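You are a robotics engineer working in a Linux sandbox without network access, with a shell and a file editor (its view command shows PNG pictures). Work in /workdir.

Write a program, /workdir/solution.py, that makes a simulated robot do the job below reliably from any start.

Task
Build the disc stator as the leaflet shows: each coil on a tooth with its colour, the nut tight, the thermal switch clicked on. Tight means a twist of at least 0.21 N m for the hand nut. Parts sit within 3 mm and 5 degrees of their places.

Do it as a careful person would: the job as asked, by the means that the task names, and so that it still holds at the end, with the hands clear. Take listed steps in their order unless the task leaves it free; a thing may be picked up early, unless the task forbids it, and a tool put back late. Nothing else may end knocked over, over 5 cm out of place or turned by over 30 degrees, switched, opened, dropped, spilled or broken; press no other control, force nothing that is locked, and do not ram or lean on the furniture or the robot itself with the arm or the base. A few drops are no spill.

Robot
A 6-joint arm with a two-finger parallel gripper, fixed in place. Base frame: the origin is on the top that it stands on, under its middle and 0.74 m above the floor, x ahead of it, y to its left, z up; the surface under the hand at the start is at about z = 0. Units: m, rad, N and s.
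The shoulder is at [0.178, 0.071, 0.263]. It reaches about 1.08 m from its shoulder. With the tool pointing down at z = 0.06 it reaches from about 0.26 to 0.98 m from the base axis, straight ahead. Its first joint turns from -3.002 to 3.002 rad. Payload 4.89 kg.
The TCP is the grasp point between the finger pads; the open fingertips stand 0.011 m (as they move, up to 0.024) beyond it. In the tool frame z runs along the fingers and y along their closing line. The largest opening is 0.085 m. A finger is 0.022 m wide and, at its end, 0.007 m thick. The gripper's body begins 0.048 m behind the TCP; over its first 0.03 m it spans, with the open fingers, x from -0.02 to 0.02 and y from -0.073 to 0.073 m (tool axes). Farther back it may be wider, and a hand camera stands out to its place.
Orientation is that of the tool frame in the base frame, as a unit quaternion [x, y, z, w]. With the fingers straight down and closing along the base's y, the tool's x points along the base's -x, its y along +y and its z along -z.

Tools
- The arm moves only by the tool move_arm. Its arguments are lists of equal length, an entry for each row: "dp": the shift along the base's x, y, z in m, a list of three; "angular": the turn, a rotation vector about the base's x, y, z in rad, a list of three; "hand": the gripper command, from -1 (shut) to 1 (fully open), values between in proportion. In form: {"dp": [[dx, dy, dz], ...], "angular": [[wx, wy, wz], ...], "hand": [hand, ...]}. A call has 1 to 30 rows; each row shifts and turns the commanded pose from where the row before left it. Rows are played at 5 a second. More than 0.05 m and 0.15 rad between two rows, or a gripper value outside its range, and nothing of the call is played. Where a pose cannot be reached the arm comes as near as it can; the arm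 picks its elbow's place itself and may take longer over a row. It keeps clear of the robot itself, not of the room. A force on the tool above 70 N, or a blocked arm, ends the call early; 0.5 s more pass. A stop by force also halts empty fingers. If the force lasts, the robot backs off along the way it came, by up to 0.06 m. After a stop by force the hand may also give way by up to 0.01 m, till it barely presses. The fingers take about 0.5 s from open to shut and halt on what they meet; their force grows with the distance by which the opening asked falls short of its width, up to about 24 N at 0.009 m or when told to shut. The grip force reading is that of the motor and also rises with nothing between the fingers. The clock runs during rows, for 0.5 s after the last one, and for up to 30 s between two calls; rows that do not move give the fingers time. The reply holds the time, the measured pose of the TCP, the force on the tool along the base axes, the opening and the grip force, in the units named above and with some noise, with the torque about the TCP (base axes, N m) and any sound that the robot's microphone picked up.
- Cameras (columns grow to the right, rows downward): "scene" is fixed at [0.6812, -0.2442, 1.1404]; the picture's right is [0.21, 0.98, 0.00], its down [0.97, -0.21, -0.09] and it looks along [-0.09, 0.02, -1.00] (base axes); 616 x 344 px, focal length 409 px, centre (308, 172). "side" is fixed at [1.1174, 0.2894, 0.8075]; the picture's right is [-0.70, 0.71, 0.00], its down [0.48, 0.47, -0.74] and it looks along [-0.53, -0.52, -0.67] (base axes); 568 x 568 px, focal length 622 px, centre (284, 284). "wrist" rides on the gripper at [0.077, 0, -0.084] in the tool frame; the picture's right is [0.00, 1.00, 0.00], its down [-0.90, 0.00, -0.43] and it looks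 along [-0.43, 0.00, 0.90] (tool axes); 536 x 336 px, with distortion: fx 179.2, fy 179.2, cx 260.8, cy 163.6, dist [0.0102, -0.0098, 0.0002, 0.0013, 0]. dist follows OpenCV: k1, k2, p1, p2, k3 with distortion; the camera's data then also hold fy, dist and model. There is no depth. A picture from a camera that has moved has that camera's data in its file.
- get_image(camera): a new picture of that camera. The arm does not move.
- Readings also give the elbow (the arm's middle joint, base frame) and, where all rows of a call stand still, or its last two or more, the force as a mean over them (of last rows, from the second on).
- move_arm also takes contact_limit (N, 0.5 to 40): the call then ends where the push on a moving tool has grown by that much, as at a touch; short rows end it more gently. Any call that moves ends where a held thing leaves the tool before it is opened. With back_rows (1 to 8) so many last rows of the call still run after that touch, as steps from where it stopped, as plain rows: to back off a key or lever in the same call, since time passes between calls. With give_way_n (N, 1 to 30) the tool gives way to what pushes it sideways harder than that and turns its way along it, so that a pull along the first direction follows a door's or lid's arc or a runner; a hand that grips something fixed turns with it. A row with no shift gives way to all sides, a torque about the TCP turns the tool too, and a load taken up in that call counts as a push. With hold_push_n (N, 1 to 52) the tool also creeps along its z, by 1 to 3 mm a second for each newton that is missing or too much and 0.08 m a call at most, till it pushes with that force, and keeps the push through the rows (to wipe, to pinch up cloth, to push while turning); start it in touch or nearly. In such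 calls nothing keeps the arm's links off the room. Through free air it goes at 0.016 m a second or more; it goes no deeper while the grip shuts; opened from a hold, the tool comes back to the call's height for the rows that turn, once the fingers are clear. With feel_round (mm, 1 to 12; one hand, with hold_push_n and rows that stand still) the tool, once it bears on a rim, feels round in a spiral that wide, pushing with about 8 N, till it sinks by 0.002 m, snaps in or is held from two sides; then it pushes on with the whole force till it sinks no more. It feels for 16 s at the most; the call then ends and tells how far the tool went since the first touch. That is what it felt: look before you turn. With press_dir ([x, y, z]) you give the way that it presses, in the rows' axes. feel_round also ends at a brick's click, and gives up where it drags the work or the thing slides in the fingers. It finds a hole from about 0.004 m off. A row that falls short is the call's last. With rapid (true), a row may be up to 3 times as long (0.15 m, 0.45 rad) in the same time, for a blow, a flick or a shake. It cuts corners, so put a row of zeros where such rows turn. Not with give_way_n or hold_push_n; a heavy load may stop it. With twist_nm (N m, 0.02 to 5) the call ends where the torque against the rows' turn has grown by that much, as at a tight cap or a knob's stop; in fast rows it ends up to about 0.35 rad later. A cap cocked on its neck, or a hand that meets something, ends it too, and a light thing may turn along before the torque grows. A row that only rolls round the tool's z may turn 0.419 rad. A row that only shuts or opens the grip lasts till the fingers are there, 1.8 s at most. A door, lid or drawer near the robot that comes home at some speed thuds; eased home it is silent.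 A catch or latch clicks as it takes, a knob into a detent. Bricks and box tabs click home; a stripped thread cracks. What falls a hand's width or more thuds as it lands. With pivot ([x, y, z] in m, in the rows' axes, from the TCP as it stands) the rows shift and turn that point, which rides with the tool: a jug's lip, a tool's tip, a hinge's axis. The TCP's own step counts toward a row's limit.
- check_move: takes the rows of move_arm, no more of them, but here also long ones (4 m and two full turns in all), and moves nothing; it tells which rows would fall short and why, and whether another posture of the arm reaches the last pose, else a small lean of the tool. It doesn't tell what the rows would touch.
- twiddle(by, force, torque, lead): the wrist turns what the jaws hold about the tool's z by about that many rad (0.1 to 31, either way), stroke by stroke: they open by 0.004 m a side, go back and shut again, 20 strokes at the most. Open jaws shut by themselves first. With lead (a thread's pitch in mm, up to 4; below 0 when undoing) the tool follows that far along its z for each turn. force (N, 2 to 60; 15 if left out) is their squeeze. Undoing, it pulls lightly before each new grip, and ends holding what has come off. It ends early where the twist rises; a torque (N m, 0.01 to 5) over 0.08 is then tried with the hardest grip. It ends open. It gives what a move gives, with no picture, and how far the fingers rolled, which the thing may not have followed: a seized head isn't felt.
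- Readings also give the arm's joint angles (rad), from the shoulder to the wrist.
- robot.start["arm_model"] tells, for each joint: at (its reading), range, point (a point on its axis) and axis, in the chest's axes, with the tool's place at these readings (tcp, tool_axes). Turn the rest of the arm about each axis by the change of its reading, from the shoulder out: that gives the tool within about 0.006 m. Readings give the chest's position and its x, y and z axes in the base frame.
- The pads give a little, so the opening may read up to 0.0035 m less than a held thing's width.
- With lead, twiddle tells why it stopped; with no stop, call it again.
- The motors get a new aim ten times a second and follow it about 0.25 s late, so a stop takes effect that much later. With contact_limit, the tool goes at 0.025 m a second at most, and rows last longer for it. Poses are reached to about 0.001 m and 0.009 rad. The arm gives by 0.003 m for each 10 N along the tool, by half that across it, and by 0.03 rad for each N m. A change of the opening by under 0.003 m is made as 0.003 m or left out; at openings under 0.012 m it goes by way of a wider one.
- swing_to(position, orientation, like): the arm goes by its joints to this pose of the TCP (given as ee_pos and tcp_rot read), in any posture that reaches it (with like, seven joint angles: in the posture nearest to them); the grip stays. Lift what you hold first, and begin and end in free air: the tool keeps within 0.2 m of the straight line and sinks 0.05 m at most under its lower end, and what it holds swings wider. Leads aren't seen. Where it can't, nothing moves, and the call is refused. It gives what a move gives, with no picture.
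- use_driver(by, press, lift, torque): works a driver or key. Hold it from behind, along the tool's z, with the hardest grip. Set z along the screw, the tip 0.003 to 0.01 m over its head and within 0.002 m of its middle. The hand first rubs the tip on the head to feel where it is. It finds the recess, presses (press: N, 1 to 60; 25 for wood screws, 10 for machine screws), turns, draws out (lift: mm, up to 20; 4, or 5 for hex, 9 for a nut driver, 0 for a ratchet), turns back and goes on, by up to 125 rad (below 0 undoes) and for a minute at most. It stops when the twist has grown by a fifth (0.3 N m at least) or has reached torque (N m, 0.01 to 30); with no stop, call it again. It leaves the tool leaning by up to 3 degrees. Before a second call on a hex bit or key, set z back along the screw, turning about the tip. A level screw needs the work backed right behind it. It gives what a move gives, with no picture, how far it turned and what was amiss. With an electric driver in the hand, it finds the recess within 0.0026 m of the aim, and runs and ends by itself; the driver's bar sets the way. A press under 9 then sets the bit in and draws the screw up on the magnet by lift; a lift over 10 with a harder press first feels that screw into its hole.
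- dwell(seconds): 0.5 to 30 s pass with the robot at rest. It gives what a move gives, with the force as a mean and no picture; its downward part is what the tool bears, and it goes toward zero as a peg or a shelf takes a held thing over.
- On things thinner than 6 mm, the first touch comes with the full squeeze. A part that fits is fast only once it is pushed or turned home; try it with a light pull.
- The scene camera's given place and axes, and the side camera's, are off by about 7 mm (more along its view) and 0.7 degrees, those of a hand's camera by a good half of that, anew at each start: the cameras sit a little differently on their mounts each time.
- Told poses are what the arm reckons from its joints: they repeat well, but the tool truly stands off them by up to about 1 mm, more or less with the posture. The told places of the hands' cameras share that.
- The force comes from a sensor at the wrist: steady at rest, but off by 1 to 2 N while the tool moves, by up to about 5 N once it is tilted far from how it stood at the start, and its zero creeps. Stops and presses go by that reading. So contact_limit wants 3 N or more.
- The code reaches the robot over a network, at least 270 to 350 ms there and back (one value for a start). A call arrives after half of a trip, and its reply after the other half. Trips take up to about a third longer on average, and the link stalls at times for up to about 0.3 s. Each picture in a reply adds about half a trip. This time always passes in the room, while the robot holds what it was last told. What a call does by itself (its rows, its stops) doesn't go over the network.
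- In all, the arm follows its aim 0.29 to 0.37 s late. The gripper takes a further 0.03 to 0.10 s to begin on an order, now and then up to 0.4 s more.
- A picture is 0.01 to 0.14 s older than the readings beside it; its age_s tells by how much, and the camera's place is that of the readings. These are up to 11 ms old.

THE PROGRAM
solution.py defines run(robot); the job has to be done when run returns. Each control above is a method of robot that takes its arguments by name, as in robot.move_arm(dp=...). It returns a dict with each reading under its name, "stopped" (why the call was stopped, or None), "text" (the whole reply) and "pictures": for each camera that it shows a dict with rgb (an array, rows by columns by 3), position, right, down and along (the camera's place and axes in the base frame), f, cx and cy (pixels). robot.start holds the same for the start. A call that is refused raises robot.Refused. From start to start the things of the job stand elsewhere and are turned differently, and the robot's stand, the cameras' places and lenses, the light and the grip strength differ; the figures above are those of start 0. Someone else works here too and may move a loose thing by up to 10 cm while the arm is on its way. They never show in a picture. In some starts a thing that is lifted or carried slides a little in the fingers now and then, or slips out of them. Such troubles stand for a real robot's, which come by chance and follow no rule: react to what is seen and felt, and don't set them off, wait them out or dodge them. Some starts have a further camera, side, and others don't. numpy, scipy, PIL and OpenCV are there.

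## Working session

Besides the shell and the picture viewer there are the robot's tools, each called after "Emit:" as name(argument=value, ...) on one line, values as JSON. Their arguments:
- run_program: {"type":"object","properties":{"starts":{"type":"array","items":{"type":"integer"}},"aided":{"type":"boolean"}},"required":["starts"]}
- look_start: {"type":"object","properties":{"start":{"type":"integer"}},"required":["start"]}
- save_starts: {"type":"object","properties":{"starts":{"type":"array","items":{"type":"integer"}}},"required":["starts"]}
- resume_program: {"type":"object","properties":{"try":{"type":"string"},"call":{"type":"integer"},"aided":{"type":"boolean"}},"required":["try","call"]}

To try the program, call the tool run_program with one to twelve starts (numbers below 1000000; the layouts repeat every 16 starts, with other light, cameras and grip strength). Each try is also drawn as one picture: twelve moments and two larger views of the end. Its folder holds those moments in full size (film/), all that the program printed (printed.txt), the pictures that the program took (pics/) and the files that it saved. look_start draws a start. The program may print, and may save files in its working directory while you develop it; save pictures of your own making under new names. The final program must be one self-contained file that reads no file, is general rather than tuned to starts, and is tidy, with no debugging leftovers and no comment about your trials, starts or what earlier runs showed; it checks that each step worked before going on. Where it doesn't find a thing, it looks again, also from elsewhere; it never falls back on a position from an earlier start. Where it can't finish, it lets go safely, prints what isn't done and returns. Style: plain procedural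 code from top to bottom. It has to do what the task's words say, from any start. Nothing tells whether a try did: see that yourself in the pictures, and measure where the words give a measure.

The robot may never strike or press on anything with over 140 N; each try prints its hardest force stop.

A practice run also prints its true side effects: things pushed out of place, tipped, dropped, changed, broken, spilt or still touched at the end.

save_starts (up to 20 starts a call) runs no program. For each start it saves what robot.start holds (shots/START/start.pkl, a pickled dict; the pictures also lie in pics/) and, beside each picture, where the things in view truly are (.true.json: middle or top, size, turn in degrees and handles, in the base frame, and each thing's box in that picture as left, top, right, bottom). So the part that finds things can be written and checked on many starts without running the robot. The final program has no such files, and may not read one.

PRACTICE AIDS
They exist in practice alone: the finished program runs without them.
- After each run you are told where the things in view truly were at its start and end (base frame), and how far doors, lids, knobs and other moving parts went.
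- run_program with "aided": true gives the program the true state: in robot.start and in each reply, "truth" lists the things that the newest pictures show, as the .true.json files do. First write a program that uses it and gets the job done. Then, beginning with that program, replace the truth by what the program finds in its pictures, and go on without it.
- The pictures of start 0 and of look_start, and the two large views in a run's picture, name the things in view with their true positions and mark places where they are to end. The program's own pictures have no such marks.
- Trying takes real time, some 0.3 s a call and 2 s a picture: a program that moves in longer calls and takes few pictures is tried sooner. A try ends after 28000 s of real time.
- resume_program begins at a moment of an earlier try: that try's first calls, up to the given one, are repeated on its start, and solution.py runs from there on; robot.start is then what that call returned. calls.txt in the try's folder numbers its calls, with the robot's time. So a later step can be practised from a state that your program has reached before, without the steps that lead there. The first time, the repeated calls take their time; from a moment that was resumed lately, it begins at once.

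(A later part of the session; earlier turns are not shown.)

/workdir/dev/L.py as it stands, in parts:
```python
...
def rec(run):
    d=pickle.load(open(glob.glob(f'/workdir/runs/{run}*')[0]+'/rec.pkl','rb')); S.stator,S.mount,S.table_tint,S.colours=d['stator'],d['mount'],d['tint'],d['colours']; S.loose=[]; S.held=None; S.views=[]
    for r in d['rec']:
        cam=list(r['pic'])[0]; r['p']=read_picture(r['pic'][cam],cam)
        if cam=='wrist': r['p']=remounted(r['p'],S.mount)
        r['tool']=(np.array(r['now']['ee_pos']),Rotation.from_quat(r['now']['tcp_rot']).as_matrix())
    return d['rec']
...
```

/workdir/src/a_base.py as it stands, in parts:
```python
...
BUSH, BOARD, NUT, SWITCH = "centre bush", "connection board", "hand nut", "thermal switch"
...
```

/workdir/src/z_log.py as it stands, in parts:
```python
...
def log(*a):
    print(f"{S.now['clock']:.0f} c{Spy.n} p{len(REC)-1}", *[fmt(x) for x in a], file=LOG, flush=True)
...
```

```bash
cd /workdir/runs; cat > ../dev/sum.sh <<'E'
#!/bin/bash
for d in /workdir/runs/$1*; do echo "== $(basename $d)"; grep -E "$2" $d/log.txt | cut -c1-${3:-200}; done
E
chmod +x ../dev/sum.sh; ../dev/sum.sh 020 'twists|pressed|switch on|nut felt|route|short|slide again' 190; grep -B2 -A1 'did not close' 020_start38/log.txt 020_start43/log.txt | cut -c1-200; cat 020_start39/calls.txt | awk '{print $4}' | uniq -c | head -12 | tr '\n' ' '; cd ../dev; python3 - <<'E'
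from L import *
for run in ('020_start45','020_start38','020_start46','020_start37','020_start43'):
    R=rec(run); print(run,[(j,t['yaw'],t['tilt']) for j in range(len(R)-4,len(R)) for t in R[j]['truth'] if t['name']==SWITCH])
E
ls ../runs/020_start39/pics | head -20 | tr '\n' ' '
```

```text
== 020_start37
154 c78 p20 slide again red coil [-0.7611 -0.8047 -0.3037] (0.3 0.7 0.1)
378 c216 p41 slide again blue coil [0.2216 0.0884 0.2005] (-0.3 0.3 0.9)
819 c458 p64 twists 0.02 [0. 0.25 0.26 0.29 0.29 0.21 0.25 0.16 0.19 0.22 0.11 0.17 0.15 0.09 0. 0.14 0.19 0.14 0.14 0.23 0.24 0.26 0.19 0.14 0.15 0.08 0.13 0.06 0.12 0.18 0.23 0.25 0.28 0.3
904 c511 p74 switch on [-0.27 0.45 7.90] (0.3 0.5 -0.7) [0. 1. 0.]
912 c512 p74 pressed [-0.369 0.951 -0.1987] (0.5 0.8 1.3) True
== 020_start38
451 c268 p47 slide again blue coil [0.2008 0.7728 0.0957] (-0.5 -1 1.1)
531 c311 p54 slide again centre bush [-0.7528 0.992 0.2995] (0.3 0.2 0.6)
783 c454 p64 twists -0.01 [0. 0.07 0.09 0.1 0.07 0.1 0.1 0.17 0.2 0.22 0.25 0.32]
873 c505 p73 switch on [0.38 0.60 8.60] (-0.2 0 -0.3) [0. 1. 0.]
884 c506 p73 pressed [0.7835 0.6954 0.5985] (-0.9 -1 -0.8) True
== 020_start39
0 c2 p1 route 1e+06 [0.1652 -0.5023 0.2555]
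0 c3 p1 short row 2, 3, 4, 5, 6, 7, 8, 9, 10 (row 2: joint 2 at its end (1 is at the shoulder); short by 0.008 m and 0.017 rad; another posture of the arm reaches t
0 c3 p1 route 1e+06 [0.1661 -0.5035 0.2555]
0 c4 p1 short row 2, 3, 4, 5, 6, 7, 8, 9, 10 (row 2: joint 2 at its end (1 is at the shoulder); short by 0.008 m and 0.017 rad; another posture of the arm reaches t
0 c4 p1 route 1e+06 [0.1664 -0.505 0.2555]
0 c5 p1 short row 2, 3, 4, 5, 6, 7, 8, 9, 10 (row 2: joint 2 at its end (1 is at the shoulder); short by 0.009 m and 0.0 rad; another posture of the arm reaches the
0 c5 p1 route 1e+06 [0.164 -0.5014 0.2555]
0 c6 p1 short row 2, 3, 4, 5, 6, 7, 8, 9, 10 (row 2: joint 2 at its end (1 is at the shoulder); short by 0.008 m and 0.035 rad; another posture of the arm reaches t
0 c6 p1 route 1e+06 [0.1661 -0.5065 0.2555]
0 c7 p1 short row 2, 3, 4, 5, 6, 7, 8, 9, 10, 11 (row 2: joint 2 at its end (1 is at the shoulder); short by 0.008 m and 0.017 rad; another posture of the arm reach
0 c7 p1 route 1e+06 [0.1652 -0.5077 0.2555]
0 c8 p1 short row 2, 3, 4, 5, 6, 7, 8 (row 2: joint 2 at its end (1 is at the shoulder); short by 0.027 m and 0.07 rad; another posture of the arm reaches the last 
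0 c8 p1 route 1e+06 [0.164 -0.5086 0.2555]
0 c9 p1 short row 2, 3, 4, 5, 6, 7, 8, 9, 10 (row 2: joint 2 at its end (1 is at the shoulder); short by 0.007 m and 0.035 rad; another posture of the arm reaches t
0 c9 p1 route 1e+06 [0.1625 -0.5089 0.2555]
0 c10 p1 short row 2, 3, 4, 5, 6, 7, 8, 9, 10, 11, 12 (row 2: joint 2 at its end (1 is at the shoulder); short by 0.007 m and 0.035 rad; another posture of the arm r
0 c13 p4 route 1e+06 [0.1652 -0.5023 0.2555]
0 c14 p4 short row 2, 3, 4, 5, 6, 7, 8, 9, 10 (row 2: joint 2 at its end (1 is at the shoulder); short by 0.008 m and 0.017 rad; another posture of the arm reaches t
0 c14 p4 route 1e+06 [0.1661 -0.5035 0.2555]
0 c15 p4 short row 2, 3, 4, 5, 6, 7, 8, 9, 10 (row 2: joint 2 at its end (1 is at the shoulder); short by 0.008 m and 0.017 rad; another posture of the arm reaches t
0 c15 p4 route 1e+06 [0.1664 -0.505 0.2555]
0 c16 p4 short row 2, 3, 4, 5, 6, 7, 8, 9, 10 (row 2: joint 2 at its end (1 is at the shoulder); short by 0.009 m and 0.0 rad; another posture of the arm reaches the
0 c16 p4 route 1e+06 [0.164 -0.5014 0.2555]
0 c17 p4 short row 2, 3, 4, 5, 6, 7, 8, 9, 10 (row 2: joint 2 at its end (1 is at the shoulder); short by 0.008 m and 0.035 rad; another posture of the arm reaches t
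0 c17 p4 route 1e+06 [0.1661 -0.5065 0.2555]
0 c18 p4 short row 2, 3, 4, 5, 6, 7, 8, 9, 10, 11 (row 2: joint 2 at its end (1 is at the shoulder); short by 0.008 m and 0.017 rad; another posture of the arm reach
0 c18 p4 route 1e+06 [0.1652 -0.5077 0.2555]
0 c19 p4 short row 2, 3, 4, 5, 6, 7, 8 (row 2: joint 2 at its end (1 is at the shoulder); short by 0.027 m and 0.07 rad; another posture of the arm reaches the last 
0 c19 p4 route 1e+06 [0.164 -0.5086 0.2555]
0 c20 p4 short row 2, 3, 4, 5, 6, 7, 8, 9, 10 (row 2: joint 2 at its end (1 is at the shoulder); short by 0.007 m and 0.035 rad; another posture of the arm reaches t
0 c20 p4 route 1e+06 [0.1625 -0.5089 0.2555]
0 c21 p4 short row 2, 3, 4, 5, 6, 7, 8, 9, 10, 11, 12 (row 2: joint 2 at its end (1 is at the shoulder); short by 0.007 m and 0.035 rad; another posture of the arm r
0 c24 p7 route 1e+06 [0.1652 -0.5023 0.2555]
0 c25 p7 short row 2, 3, 4, 5, 6, 7, 8, 9, 10 (row 2: joint 2 at its end (1 is at the shoulder); short by 0.008 m and 0.017 rad; another posture of the arm reaches t
0 c25 p7 route 1e+06 [0.1661 -0.5035 0.2555]
0 c26 p7 short row 2, 3, 4, 5, 6, 7, 8, 9, 10 (row 2: joint 2 at its end (1 is at the shoulder); short by 0.008 m and 0.017 rad; another posture of the arm reaches t
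0 c26 p7 route 1e+06 [0.1664 -0.505 0.2555]
0 c27 p7 short row 2, 3, 4, 5, 6, 7, 8, 9, 10 (row 2: joint 2 at its end (1 is at the shoulder); short by 0.009 m and 0.0 rad; another posture of the arm reaches the
0 c27 p7 route 1e+06 [0.164 -0.5014 0.2555]
0 c28 p7 short row 2, 3, 4, 5, 6, 7, 8, 9, 10 (row 2: joint 2 at its end (1 is at the shoulder); short by 0.008 m and 0.035 rad; another posture of the arm reaches t
0 c28 p7 route 1e+06 [0.1661 -0.5065 0.2555]
0 c29 p7 short row 2, 3, 4, 5, 6, 7, 8, 9, 10, 11 (row 2: joint 2 at its end (1 is at the shoulder); short by 0.008 m and 0.017 rad; another posture of the arm reach
0 c29 p7 route 1e+06 [0.1652 -0.5077 0.2555]
0 c30 p7 short row 2, 3, 4, 5, 6, 7, 8 (row 2: joint 2 at its end (1 is at the shoulder); short by 0.027 m and 0.07 rad; another posture of the arm reaches the last 
0 c30 p7 route 1e+06 [0.164 -0.5086 0.2555]
0 c31 p7 short row 2, 3, 4, 5, 6, 7, 8, 9, 10 (row 2: joint 2 at its end (1 is at the shoulder); short by 0.007 m and 0.035 rad; another posture of the arm reaches t
0 c31 p7 route 1e+06 [0.1625 -0.5089 0.2555]
0 c32 p7 short row 2, 3, 4, 5, 6, 7, 8, 9, 10, 11, 12 (row 2: joint 2 at its end (1 is at the shoulder); short by 0.007 m and 0.035 rad; another posture of the arm r
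0 c35 p10 route 1e+06 [0.1652 -0.5023 0.2555]
0 c36 p10 short row 2, 3, 4, 5, 6, 7, 8, 9, 10 (row 2: joint 2 at its end (1 is at the shoulder); short by 0.008 m and 0.017 rad; another posture of the arm reaches t
0 c36 p10 route 1e+06 [0.1661 -0.5035 0.2555]
0 c37 p10 short row 2, 3, 4, 5, 6, 7, 8, 9, 10 (row 2: joint 2 at its end (1 is at the shoulder); short by 0.008 m and 0.017 rad; another posture of the arm reaches t
0 c37 p10 route 1e+06 [0.1664 -0.505 0.2555]
0 c38 p10 short row 2, 3, 4, 5, 6, 7, 8, 9, 10 (row 2: joint 2 at its end (1 is at the shoulder); short by 0.009 m and 0.0 rad; another posture of the arm reaches the
0 c38 p10 route 1e+06 [0.164 -0.5014 0.2555]
0 c39 p10 short row 2, 3, 4, 5, 6, 7, 8, 9, 10 (row 2: joint 2 at its end (1 is at the shoulder); short by 0.008 m and 0.035 rad; another posture of the arm reaches t
0 c39 p10 route 1e+06 [0.1661 -0.5065 0.2555]
0 c40 p10 short row 2, 3, 4, 5, 6, 7, 8, 9, 10, 11 (row 2: joint 2 at its end (1 is at the shoulder); short by 0.008 m and 0.017 rad; another posture of the arm reach
0 c40 p10 route 1e+06 [0.1652 -0.5077 0.2555]
0 c41 p10 short row 2, 3, 4, 5, 6, 7, 8 (row 2: joint 2 at its end (1 is at the shoulder); short by 0.027 m and 0.07 rad; another posture of the arm reaches the last 
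0 c41 p10 route 1e+06 [0.164 -0.5086 0.2555]
0 c42 p10 short row 2, 3, 4, 5, 6, 7, 8, 9, 10 (row 2: joint 2 at its end (1 is at the shoulder); short by 0.007 m and 0.035 rad; another posture of the arm reaches t
0 c42 p10 route 1e+06 [0.1625 -0.5089 0.2555]
0 c43 p10 short row 2, 3, 4, 5, 6, 7, 8, 9, 10, 11, 12 (row 2: joint 2 at its end (1 is at the shoulder); short by 0.007 m and 0.035 rad; another posture of the arm r
0 c46 p13 route 1e+06 [0.1652 -0.5023 0.2555]
0 c47 p13 short row 2, 3, 4, 5, 6, 7, 8, 9, 10 (row 2: joint 2 at its end (1 is at the shoulder); short by 0.008 m and 0.017 rad; another posture of the arm reaches t
0 c47 p13 route 1e+06 [0.1661 -0.5035 0.2555]
0 c48 p13 short row 2, 3, 4, 5, 6, 7, 8, 9, 10 (row 2: joint 2 at its end (1 is at the shoulder); short by 0.008 m and 0.017 rad; another posture of the arm reaches t
0 c48 p13 route 1e+06 [0.1664 -0.505 0.2555]
0 c49 p13 short row 2, 3, 4, 5, 6, 7, 8, 9, 10 (row 2: joint 2 at its end (1 is at the shoulder); short by 0.009 m and 0.0 rad; another posture of the arm reaches the
0 c49 p13 route 1e+06 [0.164 -0.5014 0.2555]
0 c50 p13 short row 2, 3, 4, 5, 6, 7, 8, 9, 10 (row 2: joint 2 at its end (1 is at the shoulder); short by 0.008 m and 0.035 rad; another posture of the arm reaches t
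0 c50 p13 route 1e+06 [0.1661 -0.5065 0.2555]
0 c51 p13 short row 2, 3, 4, 5, 6, 7, 8, 9, 10, 11 (row 2: joint 2 at its end (1 is at the shoulder); short by 0.008 m and 0.017 rad; another posture of the arm reach
0 c51 p13 route 1e+06 [0.1652 -0.5077 0.2555]
0 c52 p13 short row 2, 3, 4, 5, 6, 7, 8 (row 2: joint 2 at its end (1 is at the shoulder); short by 0.027 m and 0.07 rad; another posture of the arm reaches the last 
0 c52 p13 route 1e+06 [0.164 -0.5086 0.2555]
0 c53 p13 short row 2, 3, 4, 5, 6, 7, 8, 9, 10 (row 2: joint 2 at its end (1 is at the shoulder); short by 0.007 m and 0.035 rad; another posture of the arm reaches t
0 c53 p13 route 1e+06 [0.1625 -0.5089 0.2555]
0 c54 p13 short row 2, 3, 4, 5, 6, 7, 8, 9, 10, 11, 12 (row 2: joint 2 at its end (1 is at the shoulder); short by 0.007 m and 0.035 rad; another posture of the arm r
0 c57 p16 route 1e+06 [0.1652 -0.5023 0.2555]
0 c58 p16 short row 2, 3, 4, 5, 6, 7, 8, 9, 10 (row 2: joint 2 at its end (1 is at the shoulder); short by 0.008 m and 0.017 rad; another posture of the arm reaches t
0 c58 p16 route 1e+06 [0.1661 -0.5035 0.2555]
0 c59 p16 short row 2, 3, 4, 5, 6, 7, 8, 9, 10 (row 2: joint 2 at its end (1 is at the shoulder); short by 0.008 m and 0.017 rad; another posture of the arm reaches t
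0 c59 p16 route 1e+06 [0.1664 -0.505 0.2555]
0 c60 p16 short row 2, 3, 4, 5, 6, 7, 8, 9, 10 (row 2: joint 2 at its end (1 is at the shoulder); short by 0.009 m and 0.0 rad; another posture of the arm reaches the
0 c60 p16 route 1e+06 [0.164 -0.5014 0.2555]
0 c61 p16 short row 2, 3, 4, 5, 6, 7, 8, 9, 10 (row 2: joint 2 at its end (1 is at the shoulder); short by 0.008 m and 0.035 rad; another posture of the arm reaches t
0 c61 p16 route 1e+06 [0.1661 -0.5065 0.2555]
0 c62 p16 short row 2, 3, 4, 5, 6, 7, 8, 9, 10, 11 (row 2: joint 2 at its end (1 is at the shoulder); short by 0.008 m and 0.017 rad; another posture of the arm reach
0 c62 p16 route 1e+06 [0.1652 -0.5077 0.2555]
0 c63 p16 short row 2, 3, 4, 5, 6, 7, 8 (row 2: joint 2 at its end (1 is at the shoulder); short by 0.027 m and 0.07 rad; another posture of the arm reaches the last 
0 c63 p16 route 1e+06 [0.164 -0.5086 0.2555]
0 c64 p16 short row 2, 3, 4, 5, 6, 7, 8, 9, 10 (row 2: joint 2 at its end (1 is at the shoulder); short by 0.007 m and 0.035 rad; another posture of the arm reaches t
0 c64 p16 route 1e+06 [0.1625 -0.5089 0.2555]
0 c65 p16 short row 2, 3, 4, 5, 6, 7, 8, 9, 10, 11, 12 (row 2: joint 2 at its end (1 is at the shoulder); short by 0.007 m and 0.035 rad; another posture of the arm r
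== 020_start43
180 c99 p23 slide again red coil [0.5209 0.2511 -0.7003] (-4.3 2.4 0.9)
250 c132 p27 slide again red coil [0.7535 0.107 -0.6009] (-1.3 4.2 0.8)
456 c263 p48 slide again blue coil [0.6734 -0.0763 -0.4026] (-1.2 -0.1 -0.2)
534 c309 p55 slide again centre bush [-0.7384 0.0215 -0.4007] (-0.2 0.1 0.1)
837 c485 p66 twists 0.02 [0. 0.12 0.12 0.1 0.19 0.18 0.15 0.15 0.14 0.11 0.12 0.11 0.07 0.08 0.15 0.15 0.12 0.21 0.2 0.27 0.16 0.18 0.11 0.14 0.12 0.15 0.08 0.06 0.1 0.16 0.2 0.27 0.27 0.28 
963 c560 p79 switch on [0.1027 0.1747 0.9998] (0.1 0.3 -0.5) [0. -1. 0.]
973 c561 p79 pressed [0.1027 0.2747 -0.3002] (0.6 0.3 -0.3) True
== 020_start45
136 c61 p17 slide again red coil [-1.40 0.79 -0.40] (-0.1 0.2 -0.5)
389 c205 p36 slide again yellow coil [-1.38 0.42 -0.10] (-1 -1.7 0.2)
520 c279 p47 slide again blue coil [-1.40 -0.47 0.40] (-1.9 0 0.5)
620 c338 p57 slide again centre bush [-0.54 2.37 -0.10] (-1.8 0.5 0.1)
921 c500 p70 twists 0 [0. 0.07 0.19 0.22 0.34]
1051 c574 p83 switch on [-0.14 -0.52 8.20] (-2.6 -0.1 0.1) [0. -1. 0.]
1055 c575 p83 pressed [-1.1442 -0.2184 -0.4002] (-1.5 0.6 -0.4) True
== 020_start46
118 c58 p17 slide again red coil [-1.005 -0.6534 -0.0999] (3.1 3.1 1.3)
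743 c429 p57 twists 0.01 [0. -0.01 0.06 0.1 0.09 0.08 0.05 0.09 0.11 0.13 0.11 0.17 0.23 0.2 0.21 0.22 0.22 0.19 0.23 0.23 0.25 0.18 0.16 0.15 0.11 0.15 0.1 0.08 0.13 0.19 0.15 0.2 0.25 0.2 
880 c509 p71 switch on [0.49 -0.15 1.40] (0 0.1 1.2) [0. -1. 0.]
898 c510 p71 pressed [0.39 -0.15 1.30] (2.8 4.7 6.6) False
902 c513 p71 switch on [0.29 -0.15 1.90] (0 0.4 1.2) [0. -1. 0.]
912 c514 p71 pressed [0.2856 -0.2487 0.3007] (0.4 0.2 1.5) True
020_start38/log.txt-233 c140 p30 follow yellow coil [0.5122 -0.0332 0.012] [0.0003 0.0002 0.] -0.005342 1
020_start38/log.txt-240 c144 p30 grip yellow coil 0.0583 [-0.0004 0.0002 0.0125]
020_start38/log.txt:243 c146 p30 SETBACK the fingers did not close on the yellow coil
020_start38/log.txt-246 c149 p31 seated yellow coil [0.1187 -0.7518 0.] 0.9 True
--
020_start43/log.txt-82 c50 p16 follow red coil [0.4145 -0.4159 0.012] [0. -0.0004 0.] -0.00367 0.9375
020_start43/log.txt-91 c55 p16 grip red coil 0 [0.0002 0.0005 0.]
020_start43/log.txt:94 c57 p16 SETBACK the fingers did not close on the red coil
020_start43/log.txt-97 c60 p17 seated red coil [0. 0. 0.] 0 False
      2 get_image       8 check_move       3 get_image       8 check_move       3 get_image       8 check_move       3 get_image       8 check_move       3 get_image       8 check_move       3 get_image       8 check_move 020_start45 [(81, -75.0, 0), (82, -75.0, 0), (83, 136.0, 1), (84, 135.0, 0)]
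020_start38 [(71, 153.0, 0), (72, 153.0, 0), (73, -180.0, 0), (74, 179.0, 0)]
020_start46 [(69, -175.0, 0), (70, -175.0, 0), (71, 180.0, 0), (72, -179.0, 0)]
020_start37 [(72, 163.0, 0), (73, 163.0, 0), (74, -180.0, 1), (75, 180.0, 0)]
020_start43 [(77, -16.0, 0), (78, -16.0, 0), (79, -179.0, 0), (80, 179.0, 0)]
000_scene.json 000_scene.png 000_side.json 000_side.png 000_wrist.json 000_wrist.png 001_scene.json 001_scene.png 002_wrist.json 002_wrist.png 011_wrist.json 011_wrist.png 013_scene.json 013_scene.png 014_wrist.json 014_wrist.png 023_wrist.json 023_wrist.png 025_scene.json 025_scene.png 
```

```bash
cd /workdir; wc -l src/*; cat mk.sh; cat src/a_base.py src/b_move.py
```

```text
  209 src/a_base.py
  221 src/b_move.py
  118 src/c_stator.py
  159 src/d_parts.py
  106 src/e_find.py
  172 src/f_handle.py
  179 src/g_fit.py
   23 src/z_gather.py
   32 src/z_log.py
   23 src/z_x.py
 1242 total
#!/bin/bash
cd /workdir/src
if [ "$1" = final ]; then cat [a-h]_*.py | grep -v '^ *log(' > ../solution.py; else cat [a-h]_*.py z_log.py $1 > ../solution.py; fi
python3 -c "compile(open('/workdir/solution.py').read(),'s','exec')"; wc -l ../solution.py
"""Builds the disc stator: nine coils, the centre bush, the connection board, the hand nut, the thermal switch.

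A pose is a pair (position, axes) in the base frame. A part's pose is that of its middle, with z up when fitted.
"""
from types import SimpleNamespace

import cv2
import numpy as np
from scipy.optimize import least_squares
from scipy.spatial.transform import Rotation

PI = np.pi
UP = np.array([0.0, 0.0, 1.0])
STILL = [0.0, 0.0, 0.0]

# The arm and its hand.
SHOULDER = np.array([0.06, 0.0, 0.263])
UPPER_ARM, FOREARM, SIDE_OFFSET, WRIST_LINK, HAND_LENGTH = 0.425, 0.392, 0.134, 0.1, 0.242
ROLL_LIMIT, FOLD_LIMIT = 2.93, 1.1
FULL_OPENING, GRIP_PLAY, LOOK_BACK = 0.085, 0.014, 0.11
CAMERA_PLACE, CAMERA_TILT = np.array([0.0768, 0.0, -0.0845]), 0.4455
CLEAR_ROWS = 187

# What stands round the work: the robot's raised plate and its post, and the leaflets behind the stator.
STAND_MIDDLE, STAND_HALF = np.array([0.015, -0.02, 0.08]), np.array([0.135, 0.195, 0.02])
POST = (-0.087, -0.17, 0.03, 1.0)
LEAFLET_GAP, LEAFLET_SLOPE, LEAFLET_TOP, WALL_GAP = 0.2, np.radians(58), 0.265, 0.44
LEAFLET_MIDDLES, LEAFLET_HALF = np.array([-0.012, 0.65]), 0.25
CLUTTER_TOP = 0.03

# The stator, in its own frame: x points from the stud to the switch holder.
PLATE_HALF, PLATE_TOP, SEAT, TOOTH_TOP, STUD_TOP = 0.111, 0.010, 0.022, 0.049, 0.076
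COIL_RING, DOT_RING, DOT_RADIUS = 0.061, 0.0635, 0.0063
TAB_RING, TAB_TOP, BOARD_SEAT, NUT_SEAT, NUT_TRAVEL = 0.100, 0.032, 0.046, 0.064, 0.009
TOOTH_ANGLES = (np.arange(9) + 0.5) * 2 * PI / 9
THREAD_PITCH, NUT_STROKE, LEAST_TWIST, AIMED_TWIST = 0.0015, 2.8, 0.21, 0.30

# The parts: their sizes, and their tints (log red/green, log blue/green) beside the table's.
COILS = ("red coil", "yellow coil", "blue coil")
BUSH, BOARD, NUT, SWITCH = "centre bush", "connection board", "hand nut", "thermal switch"
ROUND = (BUSH, BOARD, NUT)
SIZES = {**{coil: (0.044, 0.051, 0.024) for coil in COILS}, BUSH: (0.034, 0.034, 0.024),
         BOARD: (0.090, 0.090, 0.018), NUT: (0.032, 0.032, 0.016), SWITCH: (0.0206, 0.0146, 0.026)}
TINTS = {"red coil": (0.65, 0.05), "yellow coil": (0.13, -0.56), "blue coil": (-0.24, 0.49), BUSH: (-0.07, 0.10),
         BOARD: (-0.18, -0.22), NUT: (0.13, -0.48), SWITCH: (-0.04, 0.08)}
CONTRASTS = {"red coil": (2.2, -1.1, -1.1), "yellow coil": (1.0, 1.0, -2.0), "blue coil": (-1.1, -1.1, 2.2),
             BUSH: (-5.0, 0.0, 5.0), BOARD: (2.5, -2.5, 0.0), NUT: (3.0, 1.5, -4.5), SWITCH: (0.0, 0.5, 1.5)}
COIL_GRIPS = ((0.0, 0.0, 0.0, 0.044), (0.0087, 0.0022, 1.222, 0.048), (0.0, 0.0053, 0.733, 0.053))
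ON_TABLE, IN_HAND = (0.005, 0.005, 0.0, 0.0, 0.0, 0.2), (0.0001, 0.0001, 0.004, 0.0, 0.0, 0.0)

S = SimpleNamespace()


class Setback(Exception):
    """A step went wrong and may be tried again."""


class Unfinished(Exception):
    """The job cannot be carried on."""


# ---------------------------------------------------------------- poses

def turn(vector):
    return cv2.Rodrigues(np.array(vector, float))[0]


def turn_between(axes_from, axes_to):
    return Rotation.from_matrix(axes_to @ axes_from.T).as_rotvec()


def heading(angle):
    return np.array([np.cos(angle), np.sin(angle), 0.0])


def bearing(vector):
    return np.arctan2(vector[1], vector[0])


def apart(a, b):
    """The distance between two points as seen from above."""
    return np.hypot(a[0] - b[0], a[1] - b[1])


def compose(a, b):
    return a[0] + a[1] @ b[0], a[1] @ b[1]


def invert(pose):
    return -pose[1].T @ pose[0], pose[1].T


def shifted(pose, shift):
    return pose[0] + shift, pose[1]


def backed(pose, distance):
    """The tool pose drawn back along the fingers."""
    return shifted(pose, -distance * pose[1][:, 2])


def tool_axes(yaw, pitch=0.0):
    """Fingers down with the camera towards yaw; a positive pitch raises the camera's side."""
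    return turn(yaw * UP) @ np.diag([1.0, -1.0, -1.0]) @ turn([0, pitch, 0])


# ---------------------------------------------------------------- the arm's posture

def posture_of(pose):
    """Swing of the base, reach and height of the forearm's end, and the three angles of the wrist.

    S.wrist is 1 while the wrist stands ahead of the forearm's end, and -1 while it is folded back.
    """
    side, along = pose[1][:, 0], pose[1][:, 2]
    wrist = pose[0] - HAND_LENGTH * along - SHOULDER
    swing = bearing(wrist) - np.arcsin(SIDE_OFFSET / max(np.hypot(*wrist[:2]), SIDE_OFFSET))
    ahead, left = heading(swing), heading(swing + PI / 2)
    link = np.cross(along, left)
    link /= np.linalg.norm(link)
    dip = np.arctan2(-link[2], link @ ahead) + (1 - S.wrist) * PI / 2
    link *= S.wrist
    end = wrist - WRIST_LINK * link
    return np.array([swing, end @ ahead, end[2], dip, S.wrist * np.arccos(along @ left),
                     np.arctan2(np.cross(side, link) @ along, -link @ side)])


def pose_of(posture):
    swing, reach, height, dip, lean, roll = posture
    link = turn(swing * UP) @ turn([0, dip, 0])
    wrist = SHOULDER + turn(swing * UP) @ [reach, SIDE_OFFSET, height] + WRIST_LINK * link[:, 0]
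    axes = link @ turn([PI / 2 - lean, 0, 0]) @ np.diag([-1.0, 1.0, -1.0]) @ turn(roll * UP)
    return wrist + HAND_LENGTH * axes[:, 2], axes


def joints_of(posture):
    """The joint angles, as the robot reads them."""
    swing, reach, height, dip, lean, roll = posture
    stretch = reach ** 2 + height ** 2 - UPPER_ARM ** 2 - FOREARM ** 2
    elbow = np.arccos(np.clip(stretch / (2 * UPPER_ARM * FOREARM), -1, 1))
    shoulder = np.arctan2(reach, height) - np.arctan2(FOREARM * np.sin(elbow), UPPER_ARM + FOREARM * np.cos(elbow))
    return np.array([swing, shoulder, 0.0, elbow, shoulder + elbow - dip, lean, roll])


def reach_to_spare(posture):
    """How far the posture is from the arm's limits and the forearm from the post; below zero it is out of reach."""
    stretch, joints = np.hypot(posture[1], posture[2]), joints_of(posture)
    ahead, left, _ = (np.array(POST[:3]) - SHOULDER) @ turn(posture[0] * UP)
    post = np.hypot(max(min(UPPER_ARM * np.sin(joints[1]), posture[1]) - ahead, 0), min(left, 0))
    return min(stretch - 0.16, 0.805 - stretch, posture[1] - 0.08, post - 0.082, 0.03 - min(left, ahead),
               0.2 * (ROLL_LIMIT - abs(joints[6])), 0.2 * (joints[4] + FOLD_LIMIT))


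def tip_length(opening):
    """How far the fingertips stand beyond the TCP."""
    return 0.024 - 0.057 + np.sqrt(0.057 ** 2 - (opening / 2 - 0.0063) ** 2)


# ---------------------------------------------------------------- pictures

def project(picture, points):
    x, y, z = ((points - picture.position) @ picture.axes).T
    z = np.maximum(z, 1e-3)
    x, y = np.clip(x / z, -2, 2), np.clip(y / z, -2, 2)
    k1, k2, p1, p2, k3 = picture.dist
    r2 = x * x + y * y
    gain = 1 + r2 * (k1 + r2 * (k2 + r2 * k3))
    u = x * gain + 2 * p1 * x * y + p2 * (r2 + 2 * x * x)
    v = y * gain + 2 * p2 * x * y + p1 * (r2 + 2 * y * y)
    return np.stack([u.T, v.T], -1) * picture.focal + picture.centre


def remounted(picture, mount):
    """The picture with its camera shifted and turned a little on its mount."""
    position, axes = compose((picture.position, picture.axes), (mount[:3], turn(mount[3:])))
    return SimpleNamespace(**{**vars(picture), "position": position, "axes": axes})


def read_picture(shot, camera):
    axes = Rotation.from_matrix(np.column_stack([shot["right"], shot["down"], shot["along"]])).as_matrix()
    rgb = np.asarray(shot["rgb"], np.float32)
    return SimpleNamespace(rgb=rgb, position=np.array(shot["position"], float), axes=axes,
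                           focal=np.array([shot["f"], shot.get("fy", shot["f"])]),
                           centre=np.array([shot["cx"], shot["cy"]]), dist=shot.get("dist", np.zeros(5)),
                           rows=CLEAR_ROWS if camera == "wrist" else len(rgb))


def sample(image, pixels):
    pixels = np.asarray(pixels, np.float32)
    grid = pixels if pixels.ndim == 3 else pixels[None]
    values = cv2.remap(image, grid, None, cv2.INTER_CUBIC, borderMode=cv2.BORDER_REPLICATE)
    return values if pixels.ndim == 3 else values[0]


def in_view(picture, pixels):
    """Which pixels lie in the part of the picture that the fingers never hide."""
    u, v = pixels[..., 0], pixels[..., 1]
    return (u > 2) & (u < picture.rgb.shape[1] - 3) & (v > 2) & (v < picture.rows - 3)


def square(half, step):
    """Points of a level square grid round the origin."""
    line = np.arange(-round(half / step), round(half / step) + 1) * step
    x, y = np.meshgrid(line, line)
    return np.stack([x, y, np.zeros_like(x)], -1)


def tint(rgb):
    logs = np.log(np.maximum(rgb, 0) + 4)
    return np.stack([logs[..., 0] - logs[..., 1], logs[..., 2] - logs[..., 1]], -1)


# ---------------------------------------------------------------- keeping clear

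def hand_balls(opening):
    """Balls that cover the hand, in the tool frame: x, y, z, radius and the room wanted round each."""
    y, tip = opening / 2, tip_length(opening)
    finger = [(x, y + 0.004, tip - z, 0.005, 0.003) for x in (-0.006, 0.006) for z in (0.005, 0.016, 0.028)]
    finger += [(0, y + 0.016, tip - 0.052, 0.016, 0.008), (0, 0.022 + 0.7 * y, -0.06, 0.022, 0.012)]
    body = [(0, 0, -0.088, 0.04, 0.015), (0, 0, -0.13, 0.042, 0.015), (0, 0, -0.19, 0.045, 0.02),
            (-0.042, 0, -0.08, 0.024, 0.012), (-0.042, 0, -0.105, 0.024, 0.012), (0.082, 0, -0.097, 0.021, 0.015)]
    return np.array(finger + [(x, -y, *rest) for x, y, *rest in finger] + body)


def arm_balls(pose, posture):
    """Balls that cover the wrist and the forearm, in the base frame."""
    ahead, shoulder = heading(posture[0]), joints_of(posture)[1]
    elbow = SHOULDER + UPPER_ARM * (np.sin(shoulder) * ahead + np.cos(shoulder) * UP)
    end = SHOULDER + posture[1] * ahead + posture[2] * UP
    wrist = [pose[0] - HAND_LENGTH * pose[1][:, 2], end + SIDE_OFFSET * heading(posture[0] + PI / 2), end]
    return np.array([(*point, 0.06, 0.03) for point in wrist]
                    + [(*(end + share * (elbow - end)), 0.045, 0.01) for share in (0.25, 0.5)])


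def box_distance(points, half):
    beyond = np.abs(points) - half
    return np.linalg.norm(np.maximum(beyond, 0), axis=-1) + np.minimum(beyond.max(-1), 0)


def pillar_distance(points, pillars):
    """Distance to the nearest of some upright cylinders, each given as x, y, radius and top."""
    pillars = np.array(pillars)
    radial = np.linalg.norm(points[:, None, :2] - pillars[:, :2], axis=2)
    return box_distance(np.stack([radial, np.abs(points[:, 2:]) + 0 * radial], -1), pillars[:, 2:]).min(1)


def room_at(points, ignore=None):
    """Distance from points to all that stands on the table; ignore is a loose part or the stator."""
    local = (points - S.stator[0]) @ S.stator[1]
    face = (local[:, 0] + LEAFLET_GAP) * np.sin(LEAFLET_SLOPE) + local[:, 2] * np.cos(LEAFLET_SLOPE)
    side = np.abs(local[:, 1:2] - LEAFLET_MIDDLES).min(1) - LEAFLET_HALF
    leaflet = np.max([face, side, local[:, 2] - LEAFLET_TOP], axis=0)
    if ignore is not None and ignore is not S.stator:
        leaflet = np.maximum(leaflet, 0.06 - np.linalg.norm(points - ignore.pose[0], axis=1))
    distances = [leaflet, local[:, 0] + WALL_GAP, box_distance(points - STAND_MIDDLE, STAND_HALF)]
    pillars = [POST] + [(*part.pose[0][:2], spread_of(part.kind), 2 * part.pose[0][2])
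                        for part in S.loose if part is not ignore]
    if ignore is not S.stator:
        distances.append(box_distance(local, [PLATE_HALF, PLATE_HALF, PLATE_TOP]))
        pillars += [(*S.stator[0][:2], radius, top) for radius, top in ((0.112, TAB_TOP), (0.09, 0.05), (0.016, 0.081))]
    return np.min(distances + [pillar_distance(points, pillars)], axis=0)


def spread_of(kind):
    """The radius of a part as seen from above."""
    return 0.031 if kind in COILS else 0.016 if kind == SWITCH else SIZES[kind][0] / 2


def strain(pose, opening, ignore=None, floor=0.0, load=None):
    """Zero for an easy pose, about one for each place where it comes to touch, infinite out of reach."""
    posture = posture_of(pose)
    spare = reach_to_spare(posture)
    if spare < 0:
        return np.inf
    balls = hand_balls(opening) if load is None else np.vstack([hand_balls(opening), load])
    balls[:, :3] = pose[0] + balls[:, :3] @ pose[1].T
    balls = np.vstack([balls, arm_balls(pose, posture)])
    room = np.minimum(room_at(balls[:, :3], ignore), balls[:, 2] - floor) - balls[:, 3]
    return (np.maximum(1 - room / balls[:, 4], 0) ** 2).sum() + 0.1 * max(1 - spare / 0.03, 0) ** 2


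def load_balls():
    """Balls round the foot of the held part, in the tool frame."""
    if S.held is None:
        return None
    position, axes = S.held.pose
    radius, depth = spread_of(S.held.kind), SIZES[S.held.kind][2] / 2
    foot = position - depth * here()[1][2]
    level = here()[1].T
    return np.array([(*(foot + level @ (radius * heading(a))), 0.0, 0.008) for a in np.arange(8) * PI / 4])


# ---------------------------------------------------------------- moving

def here():
    return np.array(S.now["ee_pos"]), Rotation.from_quat(S.now["tcp_rot"]).as_matrix()


def note(reply):
    """Keeps the readings of a reply, and notices when the held part has left the fingers."""
    S.now = reply
    if S.held is not None and reply["opening"] < S.held.width - 0.008:
        kind, S.held, S.last_seen = S.held.kind, None, here()[0] * [1, 1, 0]
        raise Setback(f"the {kind} slipped out of the fingers")
    return reply


def play(shifts, turns, **options):
    """Plays rows with the present grip; returns why they ended early, or None."""
    command = float(np.clip(2 * S.opening / FULL_OPENING - 1, -1, 1))
    for first in range(0, len(shifts), 30):
        rows = slice(first, first + 30)
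        reply = note(S.robot.move_arm(dp=np.array(shifts[rows]).tolist(), angular=np.array(turns[rows]).tolist(),
                                      hand=[command] * len(shifts[rows]), **options))
        if reply["stopped"] or "out of reach" in reply["text"]:
            return reply["stopped"] or "out of reach"
    return None


def rows_through(poses, step=0.048, angle=0.145):
    shifts, turns = [], []
    for a, b in zip([here()] + poses, poses):
        shift, rotation = b[0] - a[0], turn_between(a[1], b[1])
        count = int(max(np.linalg.norm(shift) / step, np.linalg.norm(rotation) / angle)) + 1
        shifts += [shift / count] * count
        turns += [rotation / count] * count
    return shifts, turns


def glide(*poses):
    trouble = play(*rows_through(list(poses)))
    if trouble:
        raise Setback(f"the arm stopped on its way: {trouble}")


def settle(pose):
    """Moves straight to a pose close by and takes out what error is left."""
    for _ in range(2):
        if np.linalg.norm(here()[0] - pose[0]) > 0.0006 or np.linalg.norm(turn_between(here()[1], pose[1])) > 0.01:
            glide(pose)


def feel_to(pose, force=6):
    """Moves slowly straight to a pose; true if it met something on the way."""
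    return play(*rows_through([pose], step=0.004), contact_limit=force) is not None


def set_opening(opening):
    S.opening = opening
    play([STILL], [STILL])


def route(goal):
    """The lowest clear way to a pose: straight up, round the base, and straight down."""
    start = here()
    first, last = posture_of(start), posture_of(goal)
    count = int(max(np.abs(last - first) / [0.07, 0.04, 1, 0.1, 0.1, 0.1])) + 1
    line = [pose_of(first + (last - first) * share) for share in np.linspace(0, 1, count + 1)]
    slope = np.linspace(start[0][2], goal[0][2], count + 1)
    heights = np.arange(slope.min(), max(slope.max(), 0.45) + 0.01, 0.01)
    columns = [[(np.array([*position[:2], z]), axes) for z in heights] for position, axes in line]
    columns = [[pose for pose in column if reach_to_spare(posture_of(pose)) > 0.002] or column for column in columns]
    opening, load, options = max(S.now["opening"], S.opening), load_balls(), []
    for height in heights[::2]:
        way = [min(column, key=lambda pose: abs(pose[0][2] - max(z, height))) for column, z in zip(columns, slope)]
        worst = max(strain(pose, opening, floor=CLUTTER_TOP, load=load) for pose in way)
        options.append((min(worst, 1e6) + 0.5 * height, way))
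        if worst < 0.15:
            break
    log('route', min(option[0] for option in options), goal[0]) if min(option[0] for option in options) > 0.8 else None
    return min(options, key=lambda option: option[0])[1] + [goal]


def travel(goal):
    glide(*route(goal))


def within_reach(*poses):
    """Asks the robot whether it can travel to the first pose and go on straight through the others."""
    way = route(poses[0])
    shifts, turns = rows_through(way[:-1:len(way) // 16 + 1] + way[-2:] + list(poses[1:]), step=2.0, angle=2.0)
    return not S.robot.check_move(dp=np.array(shifts).tolist(), angular=np.array(turns).tolist(),
                                  hand=[1.0] * len(shifts)).get("would fall short")


def fold_wrist(side):
    """Folds the wrist back (-1) or ahead (1), in free air on the open side of the stator."""
    if S.wrist != side:
        swing = bearing(S.stator[0] - SHOULDER) + 0.3
        before, after = (np.array([swing, 0.42, 0.18, (1 - s) * PI / 2, s * PI / 2, 0]) for s in (S.wrist, side))
        travel(pose_of(before))
        position, axes = pose_of(after)
        note(S.robot.swing_to(position=position.tolist(), orientation=Rotation.from_matrix(axes).as_quat().tolist(),
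                              like=joints_of(after).tolist()))
        S.wrist = np.sign(S.now["joint angles"][5])
    if S.wrist != side:
        raise Setback("the wrist did not fold over")


def effort(pose):
    """A small cost for the way from the present pose."""
    return 0.01 * np.abs(posture_of(pose) - posture_of(here()))[[0, 3, 4, 5]].sum()


# ---------------------------------------------------------------- looking

def take_picture(camera="wrist"):
    picture = read_picture(S.robot.get_image(camera=camera)["pictures"][camera], camera)
    return remounted(picture, S.mount) if camera == "wrist" else picture


def viewpoint(target, distance, yaw, pitch):
    """The tool pose that shows the target a little above the middle of the wrist picture."""
    axes, angle = tool_axes(yaw, pitch), 0.2 - CAMERA_TILT
    return target - axes @ (CAMERA_PLACE + distance * np.array([np.sin(angle), 0, np.cos(angle)])), axes


def look_at(target, distance, yaw=None, pitch=0.0):
    """Takes a wrist picture of a point, from an easy pose as near to the given yaw and pitch as may be."""
    options = []
    for heading_tried in (yaw or 0.0) + np.arange(16) * PI / 8:
        for pitch_tried in pitch + np.array([0, -0.25, 0.25, 0.5]):
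            pose = viewpoint(target, distance, heading_tried, pitch_tried)
            wish = effort(pose) if yaw is None else 0.5 * (1 - np.cos(heading_tried - yaw))
            cost = strain(pose, FULL_OPENING, floor=CLUTTER_TOP) + wish + 0.2 * abs(pitch_tried - pitch)
            options.append((cost, pose))
    for cost, pose in sorted(options, key=lambda option: option[0])[:8]:
        if cost < np.inf and within_reach(pose):
            travel(pose)
            break
    return take_picture()
```

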